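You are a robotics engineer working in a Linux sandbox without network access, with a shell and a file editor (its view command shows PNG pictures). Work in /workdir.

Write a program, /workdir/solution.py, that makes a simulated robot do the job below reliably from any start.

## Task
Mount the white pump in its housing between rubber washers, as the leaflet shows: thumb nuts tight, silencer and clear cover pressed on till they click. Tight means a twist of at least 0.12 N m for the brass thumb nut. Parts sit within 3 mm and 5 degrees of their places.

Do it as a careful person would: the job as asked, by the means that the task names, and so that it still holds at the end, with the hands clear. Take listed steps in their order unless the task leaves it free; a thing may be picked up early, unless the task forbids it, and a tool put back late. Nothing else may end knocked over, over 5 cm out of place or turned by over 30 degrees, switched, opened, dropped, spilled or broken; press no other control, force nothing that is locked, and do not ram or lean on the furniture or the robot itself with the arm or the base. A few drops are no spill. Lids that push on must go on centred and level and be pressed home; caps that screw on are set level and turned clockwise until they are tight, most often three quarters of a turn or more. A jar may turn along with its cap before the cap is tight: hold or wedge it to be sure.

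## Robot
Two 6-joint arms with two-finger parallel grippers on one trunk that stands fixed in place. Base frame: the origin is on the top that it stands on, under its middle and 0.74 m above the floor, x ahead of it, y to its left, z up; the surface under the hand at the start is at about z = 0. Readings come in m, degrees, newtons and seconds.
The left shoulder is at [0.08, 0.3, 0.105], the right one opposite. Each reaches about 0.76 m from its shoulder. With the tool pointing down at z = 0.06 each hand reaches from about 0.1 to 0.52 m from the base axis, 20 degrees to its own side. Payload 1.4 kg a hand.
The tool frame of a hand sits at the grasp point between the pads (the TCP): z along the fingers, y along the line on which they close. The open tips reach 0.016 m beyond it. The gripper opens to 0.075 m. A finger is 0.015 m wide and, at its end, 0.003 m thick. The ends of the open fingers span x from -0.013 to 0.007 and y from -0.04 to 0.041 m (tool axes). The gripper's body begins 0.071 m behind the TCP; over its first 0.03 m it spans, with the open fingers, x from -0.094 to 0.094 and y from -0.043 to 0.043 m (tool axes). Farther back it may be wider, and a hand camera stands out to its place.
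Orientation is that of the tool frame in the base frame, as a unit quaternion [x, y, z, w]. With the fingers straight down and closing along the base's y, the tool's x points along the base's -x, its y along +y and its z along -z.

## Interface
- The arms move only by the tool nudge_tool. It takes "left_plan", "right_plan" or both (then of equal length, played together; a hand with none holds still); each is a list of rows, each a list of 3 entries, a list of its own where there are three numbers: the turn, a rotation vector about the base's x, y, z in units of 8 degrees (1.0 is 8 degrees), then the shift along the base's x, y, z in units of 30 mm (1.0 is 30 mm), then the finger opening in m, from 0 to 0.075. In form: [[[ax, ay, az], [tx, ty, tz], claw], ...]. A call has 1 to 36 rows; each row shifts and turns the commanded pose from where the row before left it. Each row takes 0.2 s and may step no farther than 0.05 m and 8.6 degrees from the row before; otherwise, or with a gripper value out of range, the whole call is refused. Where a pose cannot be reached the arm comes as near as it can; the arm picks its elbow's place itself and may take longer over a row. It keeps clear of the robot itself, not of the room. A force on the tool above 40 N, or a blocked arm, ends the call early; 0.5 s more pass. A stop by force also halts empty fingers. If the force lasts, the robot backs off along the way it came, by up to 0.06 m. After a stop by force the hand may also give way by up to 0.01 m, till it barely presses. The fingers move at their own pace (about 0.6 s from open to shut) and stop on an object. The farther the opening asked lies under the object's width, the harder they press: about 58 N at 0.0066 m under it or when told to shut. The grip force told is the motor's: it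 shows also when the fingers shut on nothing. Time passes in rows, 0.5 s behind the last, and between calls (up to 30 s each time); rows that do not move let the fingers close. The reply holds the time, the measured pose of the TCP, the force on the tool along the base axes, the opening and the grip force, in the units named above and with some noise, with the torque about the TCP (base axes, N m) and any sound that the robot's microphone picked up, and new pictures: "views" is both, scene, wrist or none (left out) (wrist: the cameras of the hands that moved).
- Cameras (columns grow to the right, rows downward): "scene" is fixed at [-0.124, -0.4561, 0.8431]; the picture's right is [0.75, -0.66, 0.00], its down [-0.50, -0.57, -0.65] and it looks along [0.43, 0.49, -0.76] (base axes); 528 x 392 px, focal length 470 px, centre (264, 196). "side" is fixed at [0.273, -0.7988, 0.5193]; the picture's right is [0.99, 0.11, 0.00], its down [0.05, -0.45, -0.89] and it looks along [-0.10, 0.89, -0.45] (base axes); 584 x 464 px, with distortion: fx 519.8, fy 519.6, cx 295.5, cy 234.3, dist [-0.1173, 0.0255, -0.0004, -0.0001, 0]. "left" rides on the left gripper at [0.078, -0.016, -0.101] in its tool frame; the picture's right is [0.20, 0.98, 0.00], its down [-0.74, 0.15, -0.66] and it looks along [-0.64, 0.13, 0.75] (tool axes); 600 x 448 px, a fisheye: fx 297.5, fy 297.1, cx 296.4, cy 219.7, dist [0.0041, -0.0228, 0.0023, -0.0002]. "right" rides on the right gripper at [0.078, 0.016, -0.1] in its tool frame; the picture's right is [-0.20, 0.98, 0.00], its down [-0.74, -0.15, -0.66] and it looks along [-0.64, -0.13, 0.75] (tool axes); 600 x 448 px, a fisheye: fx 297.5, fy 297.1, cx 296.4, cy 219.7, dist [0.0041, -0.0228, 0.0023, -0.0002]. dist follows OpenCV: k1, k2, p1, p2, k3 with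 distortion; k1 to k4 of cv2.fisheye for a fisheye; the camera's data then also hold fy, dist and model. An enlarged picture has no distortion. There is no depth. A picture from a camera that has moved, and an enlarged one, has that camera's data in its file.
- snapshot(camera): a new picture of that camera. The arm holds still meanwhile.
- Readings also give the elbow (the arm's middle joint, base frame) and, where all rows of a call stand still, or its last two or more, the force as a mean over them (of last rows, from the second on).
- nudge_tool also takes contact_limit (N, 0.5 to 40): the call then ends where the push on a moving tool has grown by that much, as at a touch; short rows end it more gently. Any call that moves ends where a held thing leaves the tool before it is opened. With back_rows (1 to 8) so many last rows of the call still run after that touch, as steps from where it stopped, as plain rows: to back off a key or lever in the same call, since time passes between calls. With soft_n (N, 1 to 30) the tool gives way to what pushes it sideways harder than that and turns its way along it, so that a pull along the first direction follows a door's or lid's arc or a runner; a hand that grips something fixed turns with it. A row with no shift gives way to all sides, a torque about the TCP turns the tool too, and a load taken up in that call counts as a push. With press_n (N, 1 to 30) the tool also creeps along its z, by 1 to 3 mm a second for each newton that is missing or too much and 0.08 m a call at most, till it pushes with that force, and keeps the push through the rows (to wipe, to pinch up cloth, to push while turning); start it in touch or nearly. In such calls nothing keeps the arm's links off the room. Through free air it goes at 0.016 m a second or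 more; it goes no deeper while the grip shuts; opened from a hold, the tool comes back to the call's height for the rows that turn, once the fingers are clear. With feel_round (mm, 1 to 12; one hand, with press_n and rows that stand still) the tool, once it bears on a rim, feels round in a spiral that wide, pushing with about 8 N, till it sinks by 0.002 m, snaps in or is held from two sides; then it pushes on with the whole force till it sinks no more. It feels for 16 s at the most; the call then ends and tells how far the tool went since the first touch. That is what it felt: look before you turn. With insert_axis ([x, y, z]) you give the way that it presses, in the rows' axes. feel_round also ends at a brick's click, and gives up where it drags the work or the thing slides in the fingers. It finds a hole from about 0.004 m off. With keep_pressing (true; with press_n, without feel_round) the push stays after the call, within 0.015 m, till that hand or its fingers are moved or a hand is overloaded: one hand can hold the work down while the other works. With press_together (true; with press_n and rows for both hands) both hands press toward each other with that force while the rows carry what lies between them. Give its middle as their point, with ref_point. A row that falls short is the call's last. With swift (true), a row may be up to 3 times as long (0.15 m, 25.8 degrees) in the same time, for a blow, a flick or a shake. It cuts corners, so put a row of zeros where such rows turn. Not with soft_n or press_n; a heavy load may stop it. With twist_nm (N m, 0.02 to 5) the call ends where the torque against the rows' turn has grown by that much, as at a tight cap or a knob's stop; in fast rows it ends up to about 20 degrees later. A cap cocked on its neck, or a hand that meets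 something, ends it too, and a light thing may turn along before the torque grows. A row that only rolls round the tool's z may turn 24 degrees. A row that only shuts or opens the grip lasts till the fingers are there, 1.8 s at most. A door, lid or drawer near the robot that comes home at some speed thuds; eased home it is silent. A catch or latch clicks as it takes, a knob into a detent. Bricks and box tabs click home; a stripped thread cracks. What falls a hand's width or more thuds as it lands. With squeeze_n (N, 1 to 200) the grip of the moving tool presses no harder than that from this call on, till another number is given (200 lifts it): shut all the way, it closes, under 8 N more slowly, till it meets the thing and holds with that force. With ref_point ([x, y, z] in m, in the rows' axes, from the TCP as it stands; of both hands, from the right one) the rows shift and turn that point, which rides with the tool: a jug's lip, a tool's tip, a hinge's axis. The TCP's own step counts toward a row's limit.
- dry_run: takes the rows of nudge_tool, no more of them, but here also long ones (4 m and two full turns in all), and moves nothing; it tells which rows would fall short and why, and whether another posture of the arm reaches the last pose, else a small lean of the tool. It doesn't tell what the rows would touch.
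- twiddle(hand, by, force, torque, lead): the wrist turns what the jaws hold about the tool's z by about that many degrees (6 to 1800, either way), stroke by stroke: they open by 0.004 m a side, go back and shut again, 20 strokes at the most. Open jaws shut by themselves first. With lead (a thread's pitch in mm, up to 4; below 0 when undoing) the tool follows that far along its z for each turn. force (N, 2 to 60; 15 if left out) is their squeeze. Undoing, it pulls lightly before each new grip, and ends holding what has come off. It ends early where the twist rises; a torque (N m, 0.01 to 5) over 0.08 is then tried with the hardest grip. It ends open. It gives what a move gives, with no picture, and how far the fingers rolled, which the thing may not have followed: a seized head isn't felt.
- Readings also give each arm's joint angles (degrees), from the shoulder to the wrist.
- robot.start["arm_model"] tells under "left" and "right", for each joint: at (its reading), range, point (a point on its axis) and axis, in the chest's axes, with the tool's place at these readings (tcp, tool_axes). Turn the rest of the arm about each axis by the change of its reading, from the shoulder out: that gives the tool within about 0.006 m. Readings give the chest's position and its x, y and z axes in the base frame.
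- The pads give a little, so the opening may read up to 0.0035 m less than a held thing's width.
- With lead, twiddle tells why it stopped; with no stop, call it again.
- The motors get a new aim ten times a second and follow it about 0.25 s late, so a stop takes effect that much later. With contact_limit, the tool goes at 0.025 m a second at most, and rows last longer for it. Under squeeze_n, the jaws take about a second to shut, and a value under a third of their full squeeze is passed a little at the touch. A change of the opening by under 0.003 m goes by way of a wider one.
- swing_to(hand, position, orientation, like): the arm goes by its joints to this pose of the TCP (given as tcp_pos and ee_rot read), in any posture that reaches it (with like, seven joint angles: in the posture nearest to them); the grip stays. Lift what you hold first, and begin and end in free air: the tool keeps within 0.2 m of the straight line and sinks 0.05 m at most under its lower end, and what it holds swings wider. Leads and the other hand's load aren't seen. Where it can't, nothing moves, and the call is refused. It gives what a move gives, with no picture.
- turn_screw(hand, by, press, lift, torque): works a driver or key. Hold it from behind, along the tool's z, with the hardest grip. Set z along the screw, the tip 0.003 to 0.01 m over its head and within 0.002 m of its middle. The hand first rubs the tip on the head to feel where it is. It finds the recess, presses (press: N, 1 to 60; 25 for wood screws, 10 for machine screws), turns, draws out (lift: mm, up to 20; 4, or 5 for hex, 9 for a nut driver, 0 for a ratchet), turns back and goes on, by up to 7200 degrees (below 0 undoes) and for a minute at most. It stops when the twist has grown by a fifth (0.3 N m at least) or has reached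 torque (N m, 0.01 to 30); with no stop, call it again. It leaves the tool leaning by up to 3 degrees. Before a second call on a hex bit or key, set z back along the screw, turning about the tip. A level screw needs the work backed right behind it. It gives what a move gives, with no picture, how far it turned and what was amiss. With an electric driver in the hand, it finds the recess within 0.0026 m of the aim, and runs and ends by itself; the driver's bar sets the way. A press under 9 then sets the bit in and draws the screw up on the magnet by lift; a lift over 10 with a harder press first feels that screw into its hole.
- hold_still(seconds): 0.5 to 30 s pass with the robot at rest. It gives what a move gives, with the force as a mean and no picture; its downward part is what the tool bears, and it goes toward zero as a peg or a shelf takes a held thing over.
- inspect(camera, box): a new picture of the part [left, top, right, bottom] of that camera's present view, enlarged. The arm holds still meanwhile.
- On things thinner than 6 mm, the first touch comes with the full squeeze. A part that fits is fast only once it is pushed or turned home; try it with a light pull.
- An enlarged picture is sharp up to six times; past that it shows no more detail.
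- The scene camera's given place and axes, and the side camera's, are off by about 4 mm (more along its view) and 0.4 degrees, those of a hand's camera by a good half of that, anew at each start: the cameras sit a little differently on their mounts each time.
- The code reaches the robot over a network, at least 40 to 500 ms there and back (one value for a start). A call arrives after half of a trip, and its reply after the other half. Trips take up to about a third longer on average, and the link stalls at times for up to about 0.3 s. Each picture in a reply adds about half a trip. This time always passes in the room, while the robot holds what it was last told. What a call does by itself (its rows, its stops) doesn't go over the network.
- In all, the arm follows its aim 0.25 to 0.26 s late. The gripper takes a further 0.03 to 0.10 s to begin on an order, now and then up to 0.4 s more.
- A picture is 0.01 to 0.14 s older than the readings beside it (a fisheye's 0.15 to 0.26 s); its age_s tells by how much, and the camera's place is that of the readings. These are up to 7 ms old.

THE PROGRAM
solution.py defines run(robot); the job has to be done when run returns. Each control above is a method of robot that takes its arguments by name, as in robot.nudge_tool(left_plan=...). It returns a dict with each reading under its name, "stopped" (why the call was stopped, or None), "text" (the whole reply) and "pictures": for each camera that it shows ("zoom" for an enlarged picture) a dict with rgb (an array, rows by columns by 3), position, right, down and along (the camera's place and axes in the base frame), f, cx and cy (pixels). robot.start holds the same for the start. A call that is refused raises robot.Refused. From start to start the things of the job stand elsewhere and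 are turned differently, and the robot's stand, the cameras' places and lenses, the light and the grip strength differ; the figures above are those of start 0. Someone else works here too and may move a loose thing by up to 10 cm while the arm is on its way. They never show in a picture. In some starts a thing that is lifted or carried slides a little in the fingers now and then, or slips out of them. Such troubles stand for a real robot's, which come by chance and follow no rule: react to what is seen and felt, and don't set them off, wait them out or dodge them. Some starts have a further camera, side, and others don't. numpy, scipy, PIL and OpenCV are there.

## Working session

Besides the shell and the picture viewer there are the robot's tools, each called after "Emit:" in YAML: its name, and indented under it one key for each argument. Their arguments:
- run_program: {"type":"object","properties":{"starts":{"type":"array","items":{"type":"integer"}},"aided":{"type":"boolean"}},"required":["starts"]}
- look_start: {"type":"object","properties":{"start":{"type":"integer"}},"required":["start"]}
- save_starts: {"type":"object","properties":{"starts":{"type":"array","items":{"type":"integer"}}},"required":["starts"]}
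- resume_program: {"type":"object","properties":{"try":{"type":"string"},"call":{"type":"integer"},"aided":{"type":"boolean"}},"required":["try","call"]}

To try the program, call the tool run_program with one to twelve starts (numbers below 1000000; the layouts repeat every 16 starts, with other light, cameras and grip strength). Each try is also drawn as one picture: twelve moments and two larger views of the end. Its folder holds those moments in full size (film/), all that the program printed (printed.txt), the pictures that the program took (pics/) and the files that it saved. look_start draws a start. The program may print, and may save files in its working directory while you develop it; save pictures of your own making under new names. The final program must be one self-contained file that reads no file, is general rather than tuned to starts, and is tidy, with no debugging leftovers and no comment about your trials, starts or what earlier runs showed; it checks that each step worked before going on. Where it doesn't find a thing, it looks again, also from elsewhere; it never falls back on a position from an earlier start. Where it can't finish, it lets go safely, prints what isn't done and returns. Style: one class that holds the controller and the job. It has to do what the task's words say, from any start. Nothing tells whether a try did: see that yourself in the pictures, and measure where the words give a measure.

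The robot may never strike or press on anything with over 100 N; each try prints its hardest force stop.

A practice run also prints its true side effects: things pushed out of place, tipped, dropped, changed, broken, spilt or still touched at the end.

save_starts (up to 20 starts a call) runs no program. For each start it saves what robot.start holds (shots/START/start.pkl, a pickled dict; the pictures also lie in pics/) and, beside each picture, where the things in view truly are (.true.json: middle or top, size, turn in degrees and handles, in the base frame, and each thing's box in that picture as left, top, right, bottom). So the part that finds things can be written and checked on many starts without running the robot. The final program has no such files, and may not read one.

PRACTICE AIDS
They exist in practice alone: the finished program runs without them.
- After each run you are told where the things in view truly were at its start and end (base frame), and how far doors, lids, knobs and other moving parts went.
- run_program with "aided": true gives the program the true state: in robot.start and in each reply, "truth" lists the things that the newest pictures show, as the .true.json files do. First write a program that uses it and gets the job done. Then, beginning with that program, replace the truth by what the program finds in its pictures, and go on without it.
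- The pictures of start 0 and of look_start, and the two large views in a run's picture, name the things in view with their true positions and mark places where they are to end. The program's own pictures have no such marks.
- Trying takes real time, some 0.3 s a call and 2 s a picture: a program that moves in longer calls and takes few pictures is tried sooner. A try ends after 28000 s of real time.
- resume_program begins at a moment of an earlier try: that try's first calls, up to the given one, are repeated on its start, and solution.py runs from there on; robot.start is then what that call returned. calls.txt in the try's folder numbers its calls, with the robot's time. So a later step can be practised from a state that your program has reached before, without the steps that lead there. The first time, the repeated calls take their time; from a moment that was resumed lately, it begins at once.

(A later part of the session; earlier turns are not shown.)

View /workdir/tmp/m.png

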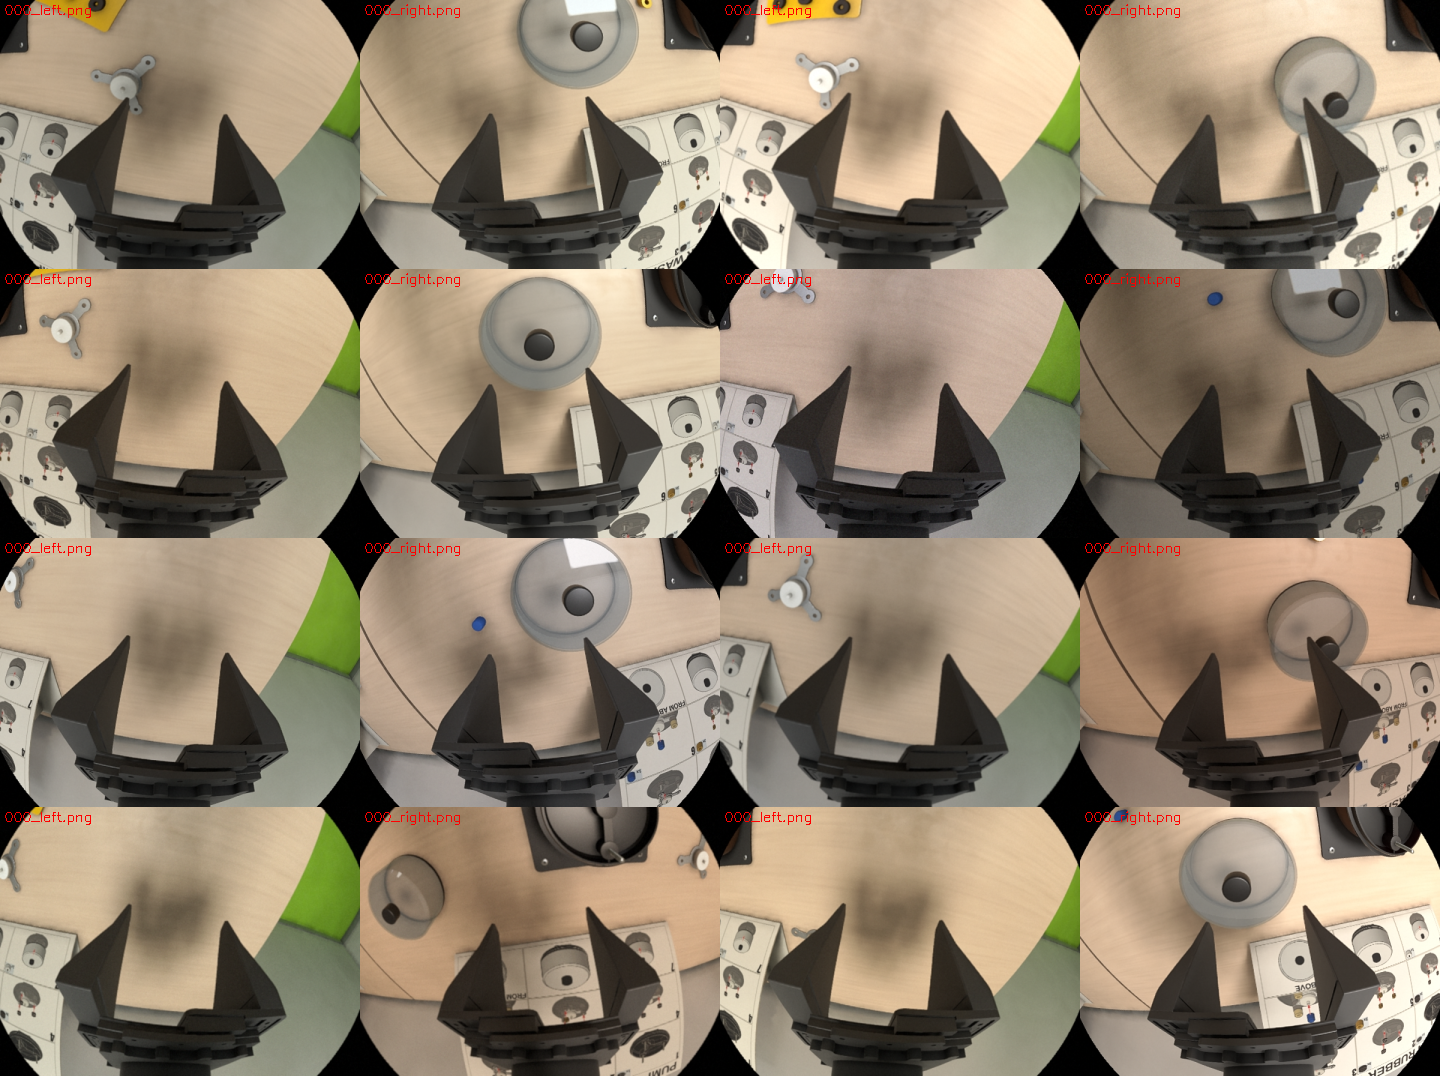

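```bash
cd /workdir; ls; wc -l src/*.py; cat build.py
```

```text
__pycache__
ba.py
build.py
devkit.py
dv.py
fit0.py
kin.py
lib.py
mos.py
pics
rp.py
runs
shots
solution.py
src
start0
t1.py
t10.py
t11.py
t12.py
t2.py
t3.py
t4.py
t5.py
t6.py
t7.py
t8.py
t9.py
tmp
truth.py
x1.py
x2.py
x3.py
x4.py
x5.py
x6.py
x7.py
x8.py
x9.py
xlib.py
xnut.py
   81 src/a_geom.py
   60 src/b_models.py
  130 src/b_shapes.py
  130 src/c_vision.py
   53 src/d_find.py
  205 src/e_arm.py
  127 src/f_see.py
  126 src/h_pick.py
   18 src/head.py
   30 src/i_job.py
  960 total
"""build.py [final | devfile]: concatenates src/ into solution.py"""
import sys,glob
ORDER=['head','a_geom','b_models','b_shapes','c_vision','d_find','e_arm','f_see','g_find','h_pick','i_job']
def source():
    return ''.join(open(f).read() for n in ORDER for f in glob.glob(f'/workdir/src/{n}.py'))
if __name__=='__main__':
    s=source()
    if sys.argv[1]!='final':
        s+='\n'+open('/workdir/devkit.py').read()+'\n'+''.join(open(f).read() for f in sys.argv[1:])
    open('/workdir/solution.py','w').write(s)
```

```bash
cd /workdir; cat src/head.py src/a_geom.py src/b_models.py src/b_shapes.py
```

```text
"""Mounts the white pump in its housing: washers, pump, washers, thumb nuts, silencer, cover.

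The arms' readings are some millimetres and degrees off, so all fine work is steered by the hand cameras: outlines
of the fingers, the housing and the parts are fitted to enlarged pictures, and a Kalman filter learns each arm's errors.
"""
from functools import partial
from types import SimpleNamespace

import cv2
import numpy as np
from numpy.linalg import inv, norm
from scipy.spatial.transform import Rotation

MM = 0.001
DEG = np.pi / 180
UP = np.array([0.0, 0.0, 1.0])
STILL = np.zeros(6)
EDGE_CONTRAST = 0.07


# ---------------------------------------------------------------- rigid motions
def turn(vector):
    """Rotation matrix of a rotation vector."""
    return cv2.Rodrigues(np.array(vector, float))[0]


def turn_vector(matrix):
    return cv2.Rodrigues(matrix)[0].ravel()


def frame(position=(0, 0, 0), rotation=np.eye(3)):
    pose = np.eye(4)
    pose[:3, :3], pose[:3, 3] = rotation, position
    return pose


def upright(position, yaw=0.0):
    return frame(position, turn(UP * yaw))


def carry(pose, points):
    return np.asarray(points) @ pose[:3, :3].T + pose[:3, 3]


def nudged(pose, step):
    """The pose shifted by step[:3] and turned by step[3:] about its own origin."""
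    return frame(pose[:3, 3] + step[:3], turn(step[3:]) @ pose[:3, :3])


def step_between(start, end):
    return np.r_[end[:3, 3] - start[:3, 3], turn_vector(end[:3, :3] @ start[:3, :3].T)]


def raised(pose, height):
    return frame(UP * height) @ pose


def lean_of(pose):
    """Angle between a pose's z axis and the vertical."""
    return np.arccos(min(1.0, abs(pose[2, 2])))


def spread(shift, angle):
    """Covariance of a pose step from standard deviations (one value or three) in m and radians."""
    return np.diag(np.r_[np.broadcast_to(shift, 3), np.broadcast_to(angle, 3)] ** 2)


def heading(angle):
    return np.stack([np.cos(angle), np.sin(angle), np.zeros_like(angle)], -1)


def bearing(vector):
    return np.arctan2(vector[1], vector[0])


def wrapped(angle, period=2 * np.pi):
    return (angle + period / 2) % period - period / 2


def gap(a, b):
    """Level distance between two poses."""
    return norm(a[:2, 3] - b[:2, 3])


def tool_axes(yaw, tilt):
    """Fingers down with the hand camera looking toward yaw, and the tips swung that way by tilt."""
    return turn(UP * yaw) @ turn([0, -tilt, 0]) @ np.diag([-1.0, 1.0, -1.0])


def forward(arm, joints):
    """The tool's pose by the arm's model, and its Jacobian."""
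    rotation, shift = np.eye(3), np.zeros(3)
    axes, points = np.empty((6, 3)), np.empty((6, 3))
    for i, angle in enumerate(joints - arm.rest):
        axes[i], points[i] = rotation @ arm.axes[i], rotation @ arm.points[i] + shift
        rotation = rotation @ turn(arm.axes[i] * angle)
        shift = points[i] - rotation @ arm.points[i]
    pose = frame(shift, rotation) @ arm.rest_pose
    return pose, np.c_[np.cross(axes, pose[:3, 3] - points), axes].T


# ---------------------------------------------------------------- outlines
# An outline maps the eye's place in a thing's own frame to rows of: a point on an edge, the edge's direction,
# the outward direction, the polarity (+1 if it is brighter outside, -1 if darker, 0 if unknown) and a weight.
def edge_rows(points, along, outward, polarity=0, weight=1.0):
    rows = np.empty((len(points), 11))
    rows[:, :3], rows[:, 3:6], rows[:, 6:9], rows[:, 9], rows[:, 10] = points, along, outward, polarity, weight
    return rows


def segment(start, end, outward, count, polarity=0):
    start, end = np.array(start, float), np.array(end, float)
    return edge_rows(start + np.linspace(0.06, 0.94, count)[:, None] * (end - start), end - start, outward, polarity)


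def ring(eye, centre, radius, count, polarity=0, side=0):
    """A level circle; side is +1 for the half nearest to the eye and -1 for the far half."""
    outward = heading((np.arange(count) + 0.5) * 2 * np.pi / count)
    points = centre + radius * outward
    return edge_rows(points, np.cross(UP, outward), outward, polarity, side * ((eye - points) * outward).sum(1) >= 0)


def flanks(eye, foot, radius, height, count, polarity=0):
    """The two straight sides of an upright cylinder."""
    toward = (eye - foot)[:2]
    aside = np.arccos(min(1.0, radius / (norm(toward) + 1e-9)))
    sides = heading(np.arctan2(toward[1], toward[0]) + np.array([-aside, aside]))
    return np.vstack([segment(foot + radius * way, foot + radius * way + UP * height, way, count, polarity)
                      for way in sides])


def lathe(eye, profile, count, polarity=0):
    """Edges of a turned body whose profile of (radius, height) runs from its foot up, inward and down its bore."""
    profile = np.array(profile)
    outward = heading((np.arange(count) + 0.5) * 2 * np.pi / count)
    runs = np.diff(profile, axis=0)
    faces = [rise * outward - widening * UP for widening, rise in runs]
    rows = []
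    for i, (radius, height) in enumerate(profile[1:-1]):
        points = radius * outward + UP * height
        below, above = (((eye - points) * face).sum(1) > 0 for face in faces[i:i + 2])
        bore = runs[i + 1, 1] < 0
        rim = (below != above) & ~bore
        rows.append(edge_rows(points, np.cross(UP, outward), outward, polarity * rim,
                              np.where(rim, 1.0, (below | above) * (0.5 if bore else 0.25))))
        if abs(runs[i + 1, 0]) < 1e-9 and not bore:
            rows.append(flanks(eye, UP * height, radius, runs[i + 1, 1], count // 8, polarity))
    return np.vstack(rows)


def unhidden(eye, rows, cylinders):
    """Takes the weight off the rows that upright cylinders (x, y, radius, bottom, top) hide from the eye."""
    rays = eye - rows[:, :3]
    for x, y, radius, bottom, top in cylinders:
        low, high = (np.clip((z - rows[:, 2]) / rays[:, 2], 0, 1) for z in (bottom, top))
        offset = rows[:, :2] - [x, y]
        nearest = np.clip(-(offset * rays[:, :2]).sum(1) / ((rays[:, :2] ** 2).sum(1) + 1e-12), low, high)
        rows[:, 10] *= (high <= low + 1e-4) | (norm(offset + nearest[:, None] * rays[:, :2], axis=1) > radius)
    return rows


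# ---------------------------------------------------------------- the things' shapes, each in its own frame
STUDS = 43 * MM * heading(np.radians([0, 120, 240]))
FLANGE_TOP, BOSS_TOP, STUD_TOP = 51.5 * MM, 58.8 * MM, 88.9 * MM
PUMP_PLATE, PUMP_TOP, NIPPLE_TOP = 2.4 * MM, 16 * MM, 24 * MM
HOUSING_BULK = [(0, 0, 55 * MM, 0, 40 * MM), (0, 0, 65 * MM, 38 * MM, 50 * MM), (0, 0, 59 * MM, 40 * MM, 57 * MM)]
STUD_BULK = [(x, y, 3.5 * MM, BOSS_TOP, STUD_TOP) for x, y, _ in STUDS]

# Corners of a finger in the tool's frame, with y counted outward from its pad.
FINGER_TIP = 15.6 * MM
FINGER_BACK = MM * np.array([[5.2, 0, 15.2], [5.9, 2.67, 15.65], [6.07, 7.56, -12.55], [6.6, 21.25, -46.6]])
FINGER_PAD = MM * np.array([[5.2, 0, 15.2], [-5.3, 0, 15.1], [-20.1, 0, -1.6], [-37, 0, -36.6]])
FINGER_ROOT = MM * np.array([[8, 0, -71], [8, 30, -71], [8, 27, -55], [-50, 0, -71]])


def turned_part(profile, polarity=0):
    return partial(lathe, profile=MM * np.array(profile), count=48, polarity=polarity)


def housing_outline(eye, bulk=()):
    """bulk holds the cylinders of the parts that are mounted."""
    plate = []
    for way in heading(np.radians([0, 90, 180, 270])):
        aside = np.cross(UP, way)
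        middle = 80 * MM * way + UP * (0 if eye @ way > 80 * MM else 4 * MM)
        plate += [segment(middle - 78 * MM * aside, middle + 78 * MM * aside, way, 30, 1),
                  ring(eye, 66 * MM * (way + aside) + UP * 5.6 * MM, 4.3 * MM, 10, -1)]
    rows = [unhidden(eye, np.vstack(plate), HOUSING_BULK),
            unhidden(eye, ring(eye, UP * FLANGE_TOP, 64 * MM, 80), [(0, 0, 60 * MM, FLANGE_TOP, 58 * MM)]),
            ring(eye, UP * 58.4 * MM, 56.6 * MM, 60, 1, -1), ring(eye, UP * 58.4 * MM, 58.7 * MM, 60, 0, -1),
            ring(eye, UP * BOSS_TOP, 11 * MM, 16, 0, 1)]
    rows += [ring(eye, stud + UP * BOSS_TOP, 10 * MM, 20, -1) for stud in STUDS]
    rows = [unhidden(eye, np.vstack(rows), STUD_BULK)]
    for stud in STUDS:
        rows += [flanks(eye, stud + UP * BOSS_TOP, 2.5 * MM, 29 * MM, 10),
                 ring(eye, stud + UP * STUD_TOP, 1.8 * MM, 10, 0, -1)]
    return unhidden(eye, np.vstack(rows), bulk)


def pump_outline(eye):
    rows = [ring(eye, UP * 3.7 * MM, 21.5 * MM, 48, 0, 1)]
    for stud in STUDS:
        way = stud / norm(stud)
        ear = ring(eye, stud + UP * PUMP_PLATE, 9 * MM, 28)
        ear[:, 10] *= ear[:, 6:9] @ way > -0.6
        rows += [ear, ring(eye, stud + UP * PUMP_PLATE, 3 * MM, 14)]
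        for aside in (np.cross(UP, way), np.cross(way, UP)):
            edge = 6.9 * MM * aside + UP * PUMP_PLATE
            rows.append(segment(edge + 22 * MM * way, edge + 36 * MM * way, aside, 6))
    rows = unhidden(eye, np.vstack(rows), [(0, 0, 18.5 * MM, 0, PUMP_TOP)])
    return np.vstack([rows, ring(eye, UP * PUMP_TOP, 17.8 * MM, 48), flanks(eye, UP * 4 * MM, 18 * MM, 11 * MM, 4)])


def cover_outline(eye):
    return np.vstack([ring(eye, UP * 57.5 * MM, 13.7 * MM, 32, 1, 1), ring(eye, UP * 71.7 * MM, 13.3 * MM, 32, 1, -1),
                      flanks(eye, UP * 58 * MM, 13.7 * MM, 13 * MM, 6, 1), ring(eye, 0 * UP, 63.5 * MM, 90, 1, 1),
                      flanks(eye, UP * 5 * MM, 63.2 * MM, 45 * MM, 8, 1)])


def on_finger(corners, side, opening):
    return (corners + [0, opening / 2, 0]) * [1, side, 1]


def finger_outline(eye, opening):
    rows = []
    for side in (-1, 1):
        back, pad = on_finger(FINGER_BACK, side, opening), on_finger(FINGER_PAD, side, opening)
        rows += [segment(a, b, [0, side, 1], count, 1) for a, b, count in zip(back, back[1:], (3, 12, 14))]
        rows += [segment(a, b, [0, -side, 0], count, 1) for a, b, count in zip(pad, pad[1:], (6, 10, 12))]
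    return np.vstack(rows)


def gripper_hulls(opening):
    """Convex pieces, in the tool's frame, that make up what the hand camera sees of the gripper."""
    pieces = (np.r_[FINGER_BACK[:3], FINGER_PAD], np.r_[FINGER_BACK[2:], FINGER_PAD[2:], FINGER_ROOT])
    body = MM * np.array([[x, y, z] for x in (-50, -20, 15) for y in (-85, -40, 0, 40, 85) for z in (-69, -115)])
    return [body] + [on_finger(piece, side, opening) for piece in pieces for side in (-1, 1)]


def gripper_points(opening):
    """Points all over the side of the gripper that faces the work."""
    edges = [np.linspace(a, b, 6) for chain in (FINGER_BACK, FINGER_PAD, FINGER_PAD + [0, 3 * MM, 0])
             for a, b in zip(chain, chain[1:])]
    body = [[x, y, z] for x in np.linspace(-94, 94, 9) for y in np.linspace(-86, 86, 9) for z in (-71, -125)
            if min(abs(x), abs(y)) < 48]
    return np.vstack([on_finger(np.vstack(edges), side, opening) for side in (-1, 1)] + [MM * np.array(body)])


def part(outline, bulk, width, room, tips, squeeze):
    """bulk: cylinders that enclose it. It is gripped across width with the tips that far above its foot; in mm."""
    bulk = MM * np.array(bulk, float)
    return SimpleNamespace(outline=outline, bulk=bulk, height=bulk[:, 4].max(), width=width * MM, tips=tips * MM,
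                           radius=(norm(bulk[:, :2], axis=1) + bulk[:, 2]).max(), opening=(width + 2 * room) * MM,
                           squeeze=squeeze)


PARTS = {
    "washer": part(turned_part([(0, 0), (8.9, 0), (9.5, 0.6), (9.5, 8.4), (8.9, 9), (3.9, 9), (2.9, 8.2), (2.9, 0)], 1),
                   [(0, 0, 9.7, 0, 9)], width=19, room=4.5, tips=2.2, squeeze=20),
    "pump": part(pump_outline, [(0, 0, 22, 0, 4), (0, 0, 18.5, 0, 16), (0, 0, 4, 0, 24)]
                 + [(x * k, y * k, 9.5, 0, 2.4) for x, y, _ in STUDS / MM for k in (0.65, 1)],
                 width=36, room=7, tips=6, squeeze=30),
    "nut": part(turned_part([(0, 0), (8.85, 0), (8.85, 11.5), (8.35, 12), (3.7, 12), (3.7, 0)]),
                [(0, 0, 9.3, 0, 12)], width=18, room=5, tips=3, squeeze=25),
    "silencer": part(turned_part([(0, 0), (8, 0), (8, 14), (6.5, 16), (0, 16)]),
                     [(0, 0, 8.2, 0, 16)], width=16, room=6, tips=5, squeeze=30),
    "cover": part(cover_outline, [(0, 0, 64, 0, 57.5), (0, 0, 14, 57.5, 72)], width=27.5, room=8, tips=60, squeeze=45),
}


def bulk_of(thing):
    """The cylinders that enclose an upright part, in the frame in which its pose is given."""
    bulk = PARTS[thing.kind].bulk.copy()
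    bulk[:, :2] = bulk[:, :2] @ thing.pose[:2, :2].T + thing.pose[:2, 3]
    bulk[:, 3:] += thing.pose[2, 3]
    return list(bulk)


def hulls_of(kind, pose):
    circle = heading(np.radians(np.arange(0, 360, 20)))
    return [carry(pose, np.vstack([[x, y, z] + radius * circle for z in heights]))
            for x, y, radius, *heights in PARTS[kind].bulk]


def clearance(points, cylinders):
    """How far the points stay from the nearest of some cylinders that stand on the table."""
    cylinders = np.array(cylinders)
    aside = norm(points[:, None, :2] - cylinders[:, :2], axis=2) - cylinders[:, 2]
    return np.maximum(aside, points[:, 2:] - cylinders[:, 4]).min()
```

```bash
cd /workdir; cat src/c_vision.py src/d_find.py
```

```text
# ---------------------------------------------------------------- pictures
def camera_pose(picture):
    axes = np.c_[picture["right"], picture["down"], picture["along"]]
    return frame(picture["position"], Rotation.from_matrix(axes).as_matrix())


def pixels(picture, points):
    """Where points, given in the camera's frame, fall in a picture."""
    flat = points[..., :2] / np.maximum(points[..., 2:], 1e-4)
    if picture.get("model"):
        radius = norm(flat, axis=-1, keepdims=True) + 1e-9
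        k = picture["dist"]
        if picture["model"] == "fisheye":
            angle = np.arctan(radius)
            flat = flat / radius * angle * np.polyval([k[3], k[2], k[1], k[0], 1], angle ** 2)
        else:
            flat = flat * np.polyval([k[4], k[1], k[0], 1], np.minimum(radius, 1.2) ** 2)
    return flat * [picture["f"], picture.get("fy", picture["f"])] + [picture["cx"] - 0.5, picture["cy"] - 0.5]


def sample(image, spots):
    """The image's values at an array of pixel positions; zero outside it."""
    flat = np.clip(spots, -99, 9999).reshape(-1, 2).astype(np.float32)
    padded = np.pad(flat, ((0, -len(flat) % 1024), (0, 0))).reshape(-1, 1024, 2)
    values = cv2.remap(image, padded, None, cv2.INTER_LINEAR)
    return values.reshape(-1, *image.shape[2:])[:len(flat)].reshape(*spots.shape[:-1], *image.shape[2:])


def free_field(picture, blockers, margin):
    """1 where the picture shows the scene, at least margin pixels from its border and from convex blockers."""
    hidden = np.zeros(picture["rgb"].shape[:2], np.uint8)
    for points in blockers:
        corners = np.clip(pixels(picture, points), -9999, 9999).astype(np.int32)
        cv2.fillConvexPoly(hidden, cv2.convexHull(corners), 1)
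    hidden[[0, -1]] = hidden[:, [0, -1]] = 1
    return 1.0 - cv2.dilate(hidden, np.ones((2 * margin + 1,) * 2, np.uint8)).astype(np.float32)


def edge_view(picture, blockers=(), blur=1.0):
    """The picture with its colour gradients, blanked where convex blockers (camera frame) hide the scene."""
    smooth = cv2.GaussianBlur(picture["rgb"].astype(np.float32), (0, 0), blur)
    free = free_field(picture, blockers, 2)
    gain = (free / np.sqrt(cv2.GaussianBlur(smooth.mean(2), (0, 0), 8) + 10) * blur / 16)[..., None]
    return dict(picture, free=free, gx=cv2.Sobel(smooth, -1, 1, 0) * gain, gy=cv2.Sobel(smooth, -1, 0, 1) * gain)


def drawn(view, outline, pose):
    """The outline samples that a model at this pose (camera frame) shows, with their pixels and outward normals."""
    rows = outline(inv(pose)[:3, 3])
    rows = rows[(rows[:, 10] > 0) & (carry(pose, rows[:, :3])[:, 2] > 0.02)]
    spots, along, outward = (pixels(view, carry(pose, rows[:, :3] + 1e-4 * way))
                             for way in (0, rows[:, 3:6], rows[:, 6:9]))
    normals = (along - spots)[:, ::-1] * [-1, 1]
    normals /= norm(normals, axis=1, keepdims=True) + 1e-12
    normals *= np.sign((normals * (outward - spots)).sum(1, keepdims=True) + 1e-12)
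    return rows, spots, normals


def edge_strength(view, spots, normals, polarity):
    """Gradient across the outline at spots (samples x trials), and how surely that is an edge along the outline."""
    gx, gy = sample(view["gx"], spots), sample(view["gy"], spots)
    nx, ny, polarity = normals[:, :1, None], normals[:, 1:, None], polarity[:, None]
    across, along = gx * nx + gy * ny, gx * ny - gy * nx
    strength = np.sqrt((across ** 2).mean(2)) * (across.sum(2) * polarity >= 0)
    clean = np.maximum(strength - 2 * np.sqrt((along ** 2).mean(2)), 0)
    return strength, clean ** 2 / (clean ** 2 + EDGE_CONTRAST ** 2)


def edge_candidates(view, rows, spots, normals, reach):
    """Offsets along each sample's normal at which the picture has an edge, and their weights."""
    offsets = np.arange(-reach, reach + 1.0)
    strength, sure = edge_strength(view, spots[:, None] + offsets[:, None] * normals[:, None], normals, rows[:, 9])
    before, here, after = strength[:, :-2], strength[:, 1:-1], strength[:, 2:]
    peak = (here > before) & (here >= after)
    finer = np.where(peak, 0.5 * (before - after) / np.minimum(before - 2 * here + after, -1e-9), 0)
    return offsets[1:-1] + finer, peak * sure[:, 1:-1] * (1 + here)


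def fit_outline(view, outline, pose_of, prior, step=np.zeros(6), widths=(4, 3, 2, 1.5, 1, 1)):
    """Finds the step for which a model at pose_of(step) (camera frame) lies on the picture's edges.

    prior is the step's covariance. Returns the step, the picture's information about it, the share of the
    outline in view that met an edge, and the share of the outline that is in view.
    """
    stiffness = inv(prior)
    for width in widths:
        rows, spots, normals = drawn(view, outline, pose_of(step))
        offsets, weights = edge_candidates(view, rows, spots, normals, int(3 * width + 2))
        slopes = np.stack([((pixels(view, carry(pose_of(step + 1e-5 * e), rows[:, :3])) - spots) * normals).sum(1)
                           for e in np.eye(6)], 1) / 1e-5
        change = np.zeros(6)
        for _ in range(4):
            near = weights * np.exp(-0.5 * ((offsets - (slopes @ change)[:, None]) / width) ** 2)
            total = near.sum(1)
            trust = total / (total + 0.2) * rows[:, 10]
            weighted = slopes.T * trust / (2 * width) ** 2
            information = weighted @ slopes
            pull = weighted @ ((near * offsets).sum(1) / (total + 1e-9))
            change = np.linalg.solve(information + stiffness, pull - stiffness @ step)
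        step = step + change
    in_view = (sample(view["free"], spots) * rows[:, 10]).sum()
    return SimpleNamespace(step=step, information=information, score=trust.sum() / (in_view + 5),
                           shown=in_view / (rows[:, 10].sum() + 1e-9))


def scan_outline(view, outline, pose, shifts):
    """How well the outline meets the picture's edges for each shift (camera frame) of a model at pose."""
    rows, _, normals = drawn(view, outline, pose)
    keep = slice(None, None, 1 + len(rows) // 160)
    rows, normals = rows[keep], normals[keep]
    spots = pixels(view, carry(pose, rows[:, :3])[:, None] + shifts)
    return rows[:, 10] @ edge_strength(view, spots, normals, rows[:, 9])[1] / (rows[:, 10].sum() + 1e-9)


def shift_grid(reach, pitch):
    steps = np.arange(-reach, reach + pitch / 2, pitch)
    grid = np.stack(np.meshgrid(steps, steps, [0.0]), -1).reshape(-1, 3)
    return grid[norm(grid, axis=1) <= reach + pitch / 2]


def peaks(places, scores, count, apart):
    """The best places that lie some way apart."""
    found = []
    while len(places) and len(found) < count:
        found.append(places[scores.argmax()])
        others = norm(places - found[-1], axis=1) >= apart
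        places, scores = places[others], scores[others]
    return found


# ---------------------------------------------------------------- finding things by their colour
MAP_PITCH = 2 * MM
TABLE = np.stack(np.meshgrid(np.arange(0.04, 0.65, MAP_PITCH), np.arange(-0.65, 0.45, MAP_PITCH), 0.0), -1)[:, :, 0]
PATCHES = TABLE[20:-15:10, 25:-30:10].reshape(-1, 3)

# For each kind: the height and radius of its spot, the colour feature that marks it, and its least contrast.
LOOKS = {"nut": (7 * MM, 9 * MM, "warm", 0.2), "silencer": (8 * MM, 9 * MM, "cold", 0.35),
         "washer": (9 * MM, 9 * MM, "dark", 0.4), "cover": (32 * MM, 50 * MM, "grey", 0.25),
         "pump": (10 * MM, 17 * MM, "grey", 0.25), "housing": (25 * MM, 65 * MM, "dark", 0.5)}


def in_sight(picture, free, camera, points, cylinders, steepness):
    """Which points a camera sees from within an angle of the vertical, and their pixels."""
    local, rays = carry(inv(camera), points), camera[:3, 3] - points
    spots, length = pixels(picture, local), norm(rays, axis=1)
    seen = (sample(free, spots) > 0.9) & (rays[:, 2] > length * np.cos(steepness)) & (local[:, 2] > 0.5 * length)
    seen[seen] = unhidden(camera[:3, 3], edge_rows(points[seen], UP, UP), cylinders)[:, 10] > 0
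    return seen, spots


def colour_features(colours, seen):
    """Features of colours, each measured against the table's own colour."""
    logs = np.log(colours + 6.0)
    warm, light = logs[..., 0] - logs[..., 2], logs.mean(-1)
    tone = np.median(warm[seen])
    dark = np.median(light[seen]) - light
    return {"warm": warm - tone, "cold": tone - warm, "dark": dark,
            "grey": np.clip((tone - warm) / 0.2, 0, 1) * np.clip((1.3 - dark) / 0.4, 0, 1)}


def spot_contrast(feature, seen, radius):
    """How much a feature in a round spot stands out against all but two of twelve places around it."""
    size, weight = radius / MAP_PITCH, seen.astype(np.float32)
    share = cv2.GaussianBlur(weight, (0, 0), 0.45 * size)
    core = cv2.GaussianBlur(feature.astype(np.float32) * weight, (0, 0), 0.45 * size) / (share + 1e-6)
    known = np.where(share > 0.3, core, -np.inf)
    ways = np.rint(2.1 * size * heading(np.radians(np.arange(0, 360, 30)))[:, :2]).astype(int)
    around = np.sort([np.roll(known, way, (0, 1)) for way in ways], axis=0)
    return np.where((share > 0.7) & np.isfinite(around[-6]), core - around[-3], 0)


def likely_places(picture, free, camera, cylinders, kind):
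    """The places on the table, best first, where a picture's colours suggest a thing of a kind."""
    height, radius, feature, least = LOOKS[kind]
    seen, spots = in_sight(picture, free, camera, TABLE.reshape(-1, 3) + height * UP, cylinders, 62 * DEG)
    seen, colours = seen.reshape(TABLE.shape[:2]), sample(picture["rgb"], spots).reshape(TABLE.shape)
    if not seen.any():
        return []
    contrast = spot_contrast(colour_features(colours, seen)[feature], seen, radius)
    strong = contrast > least
    return peaks(TABLE[strong], contrast[strong], 8, 1.7 * radius)
```

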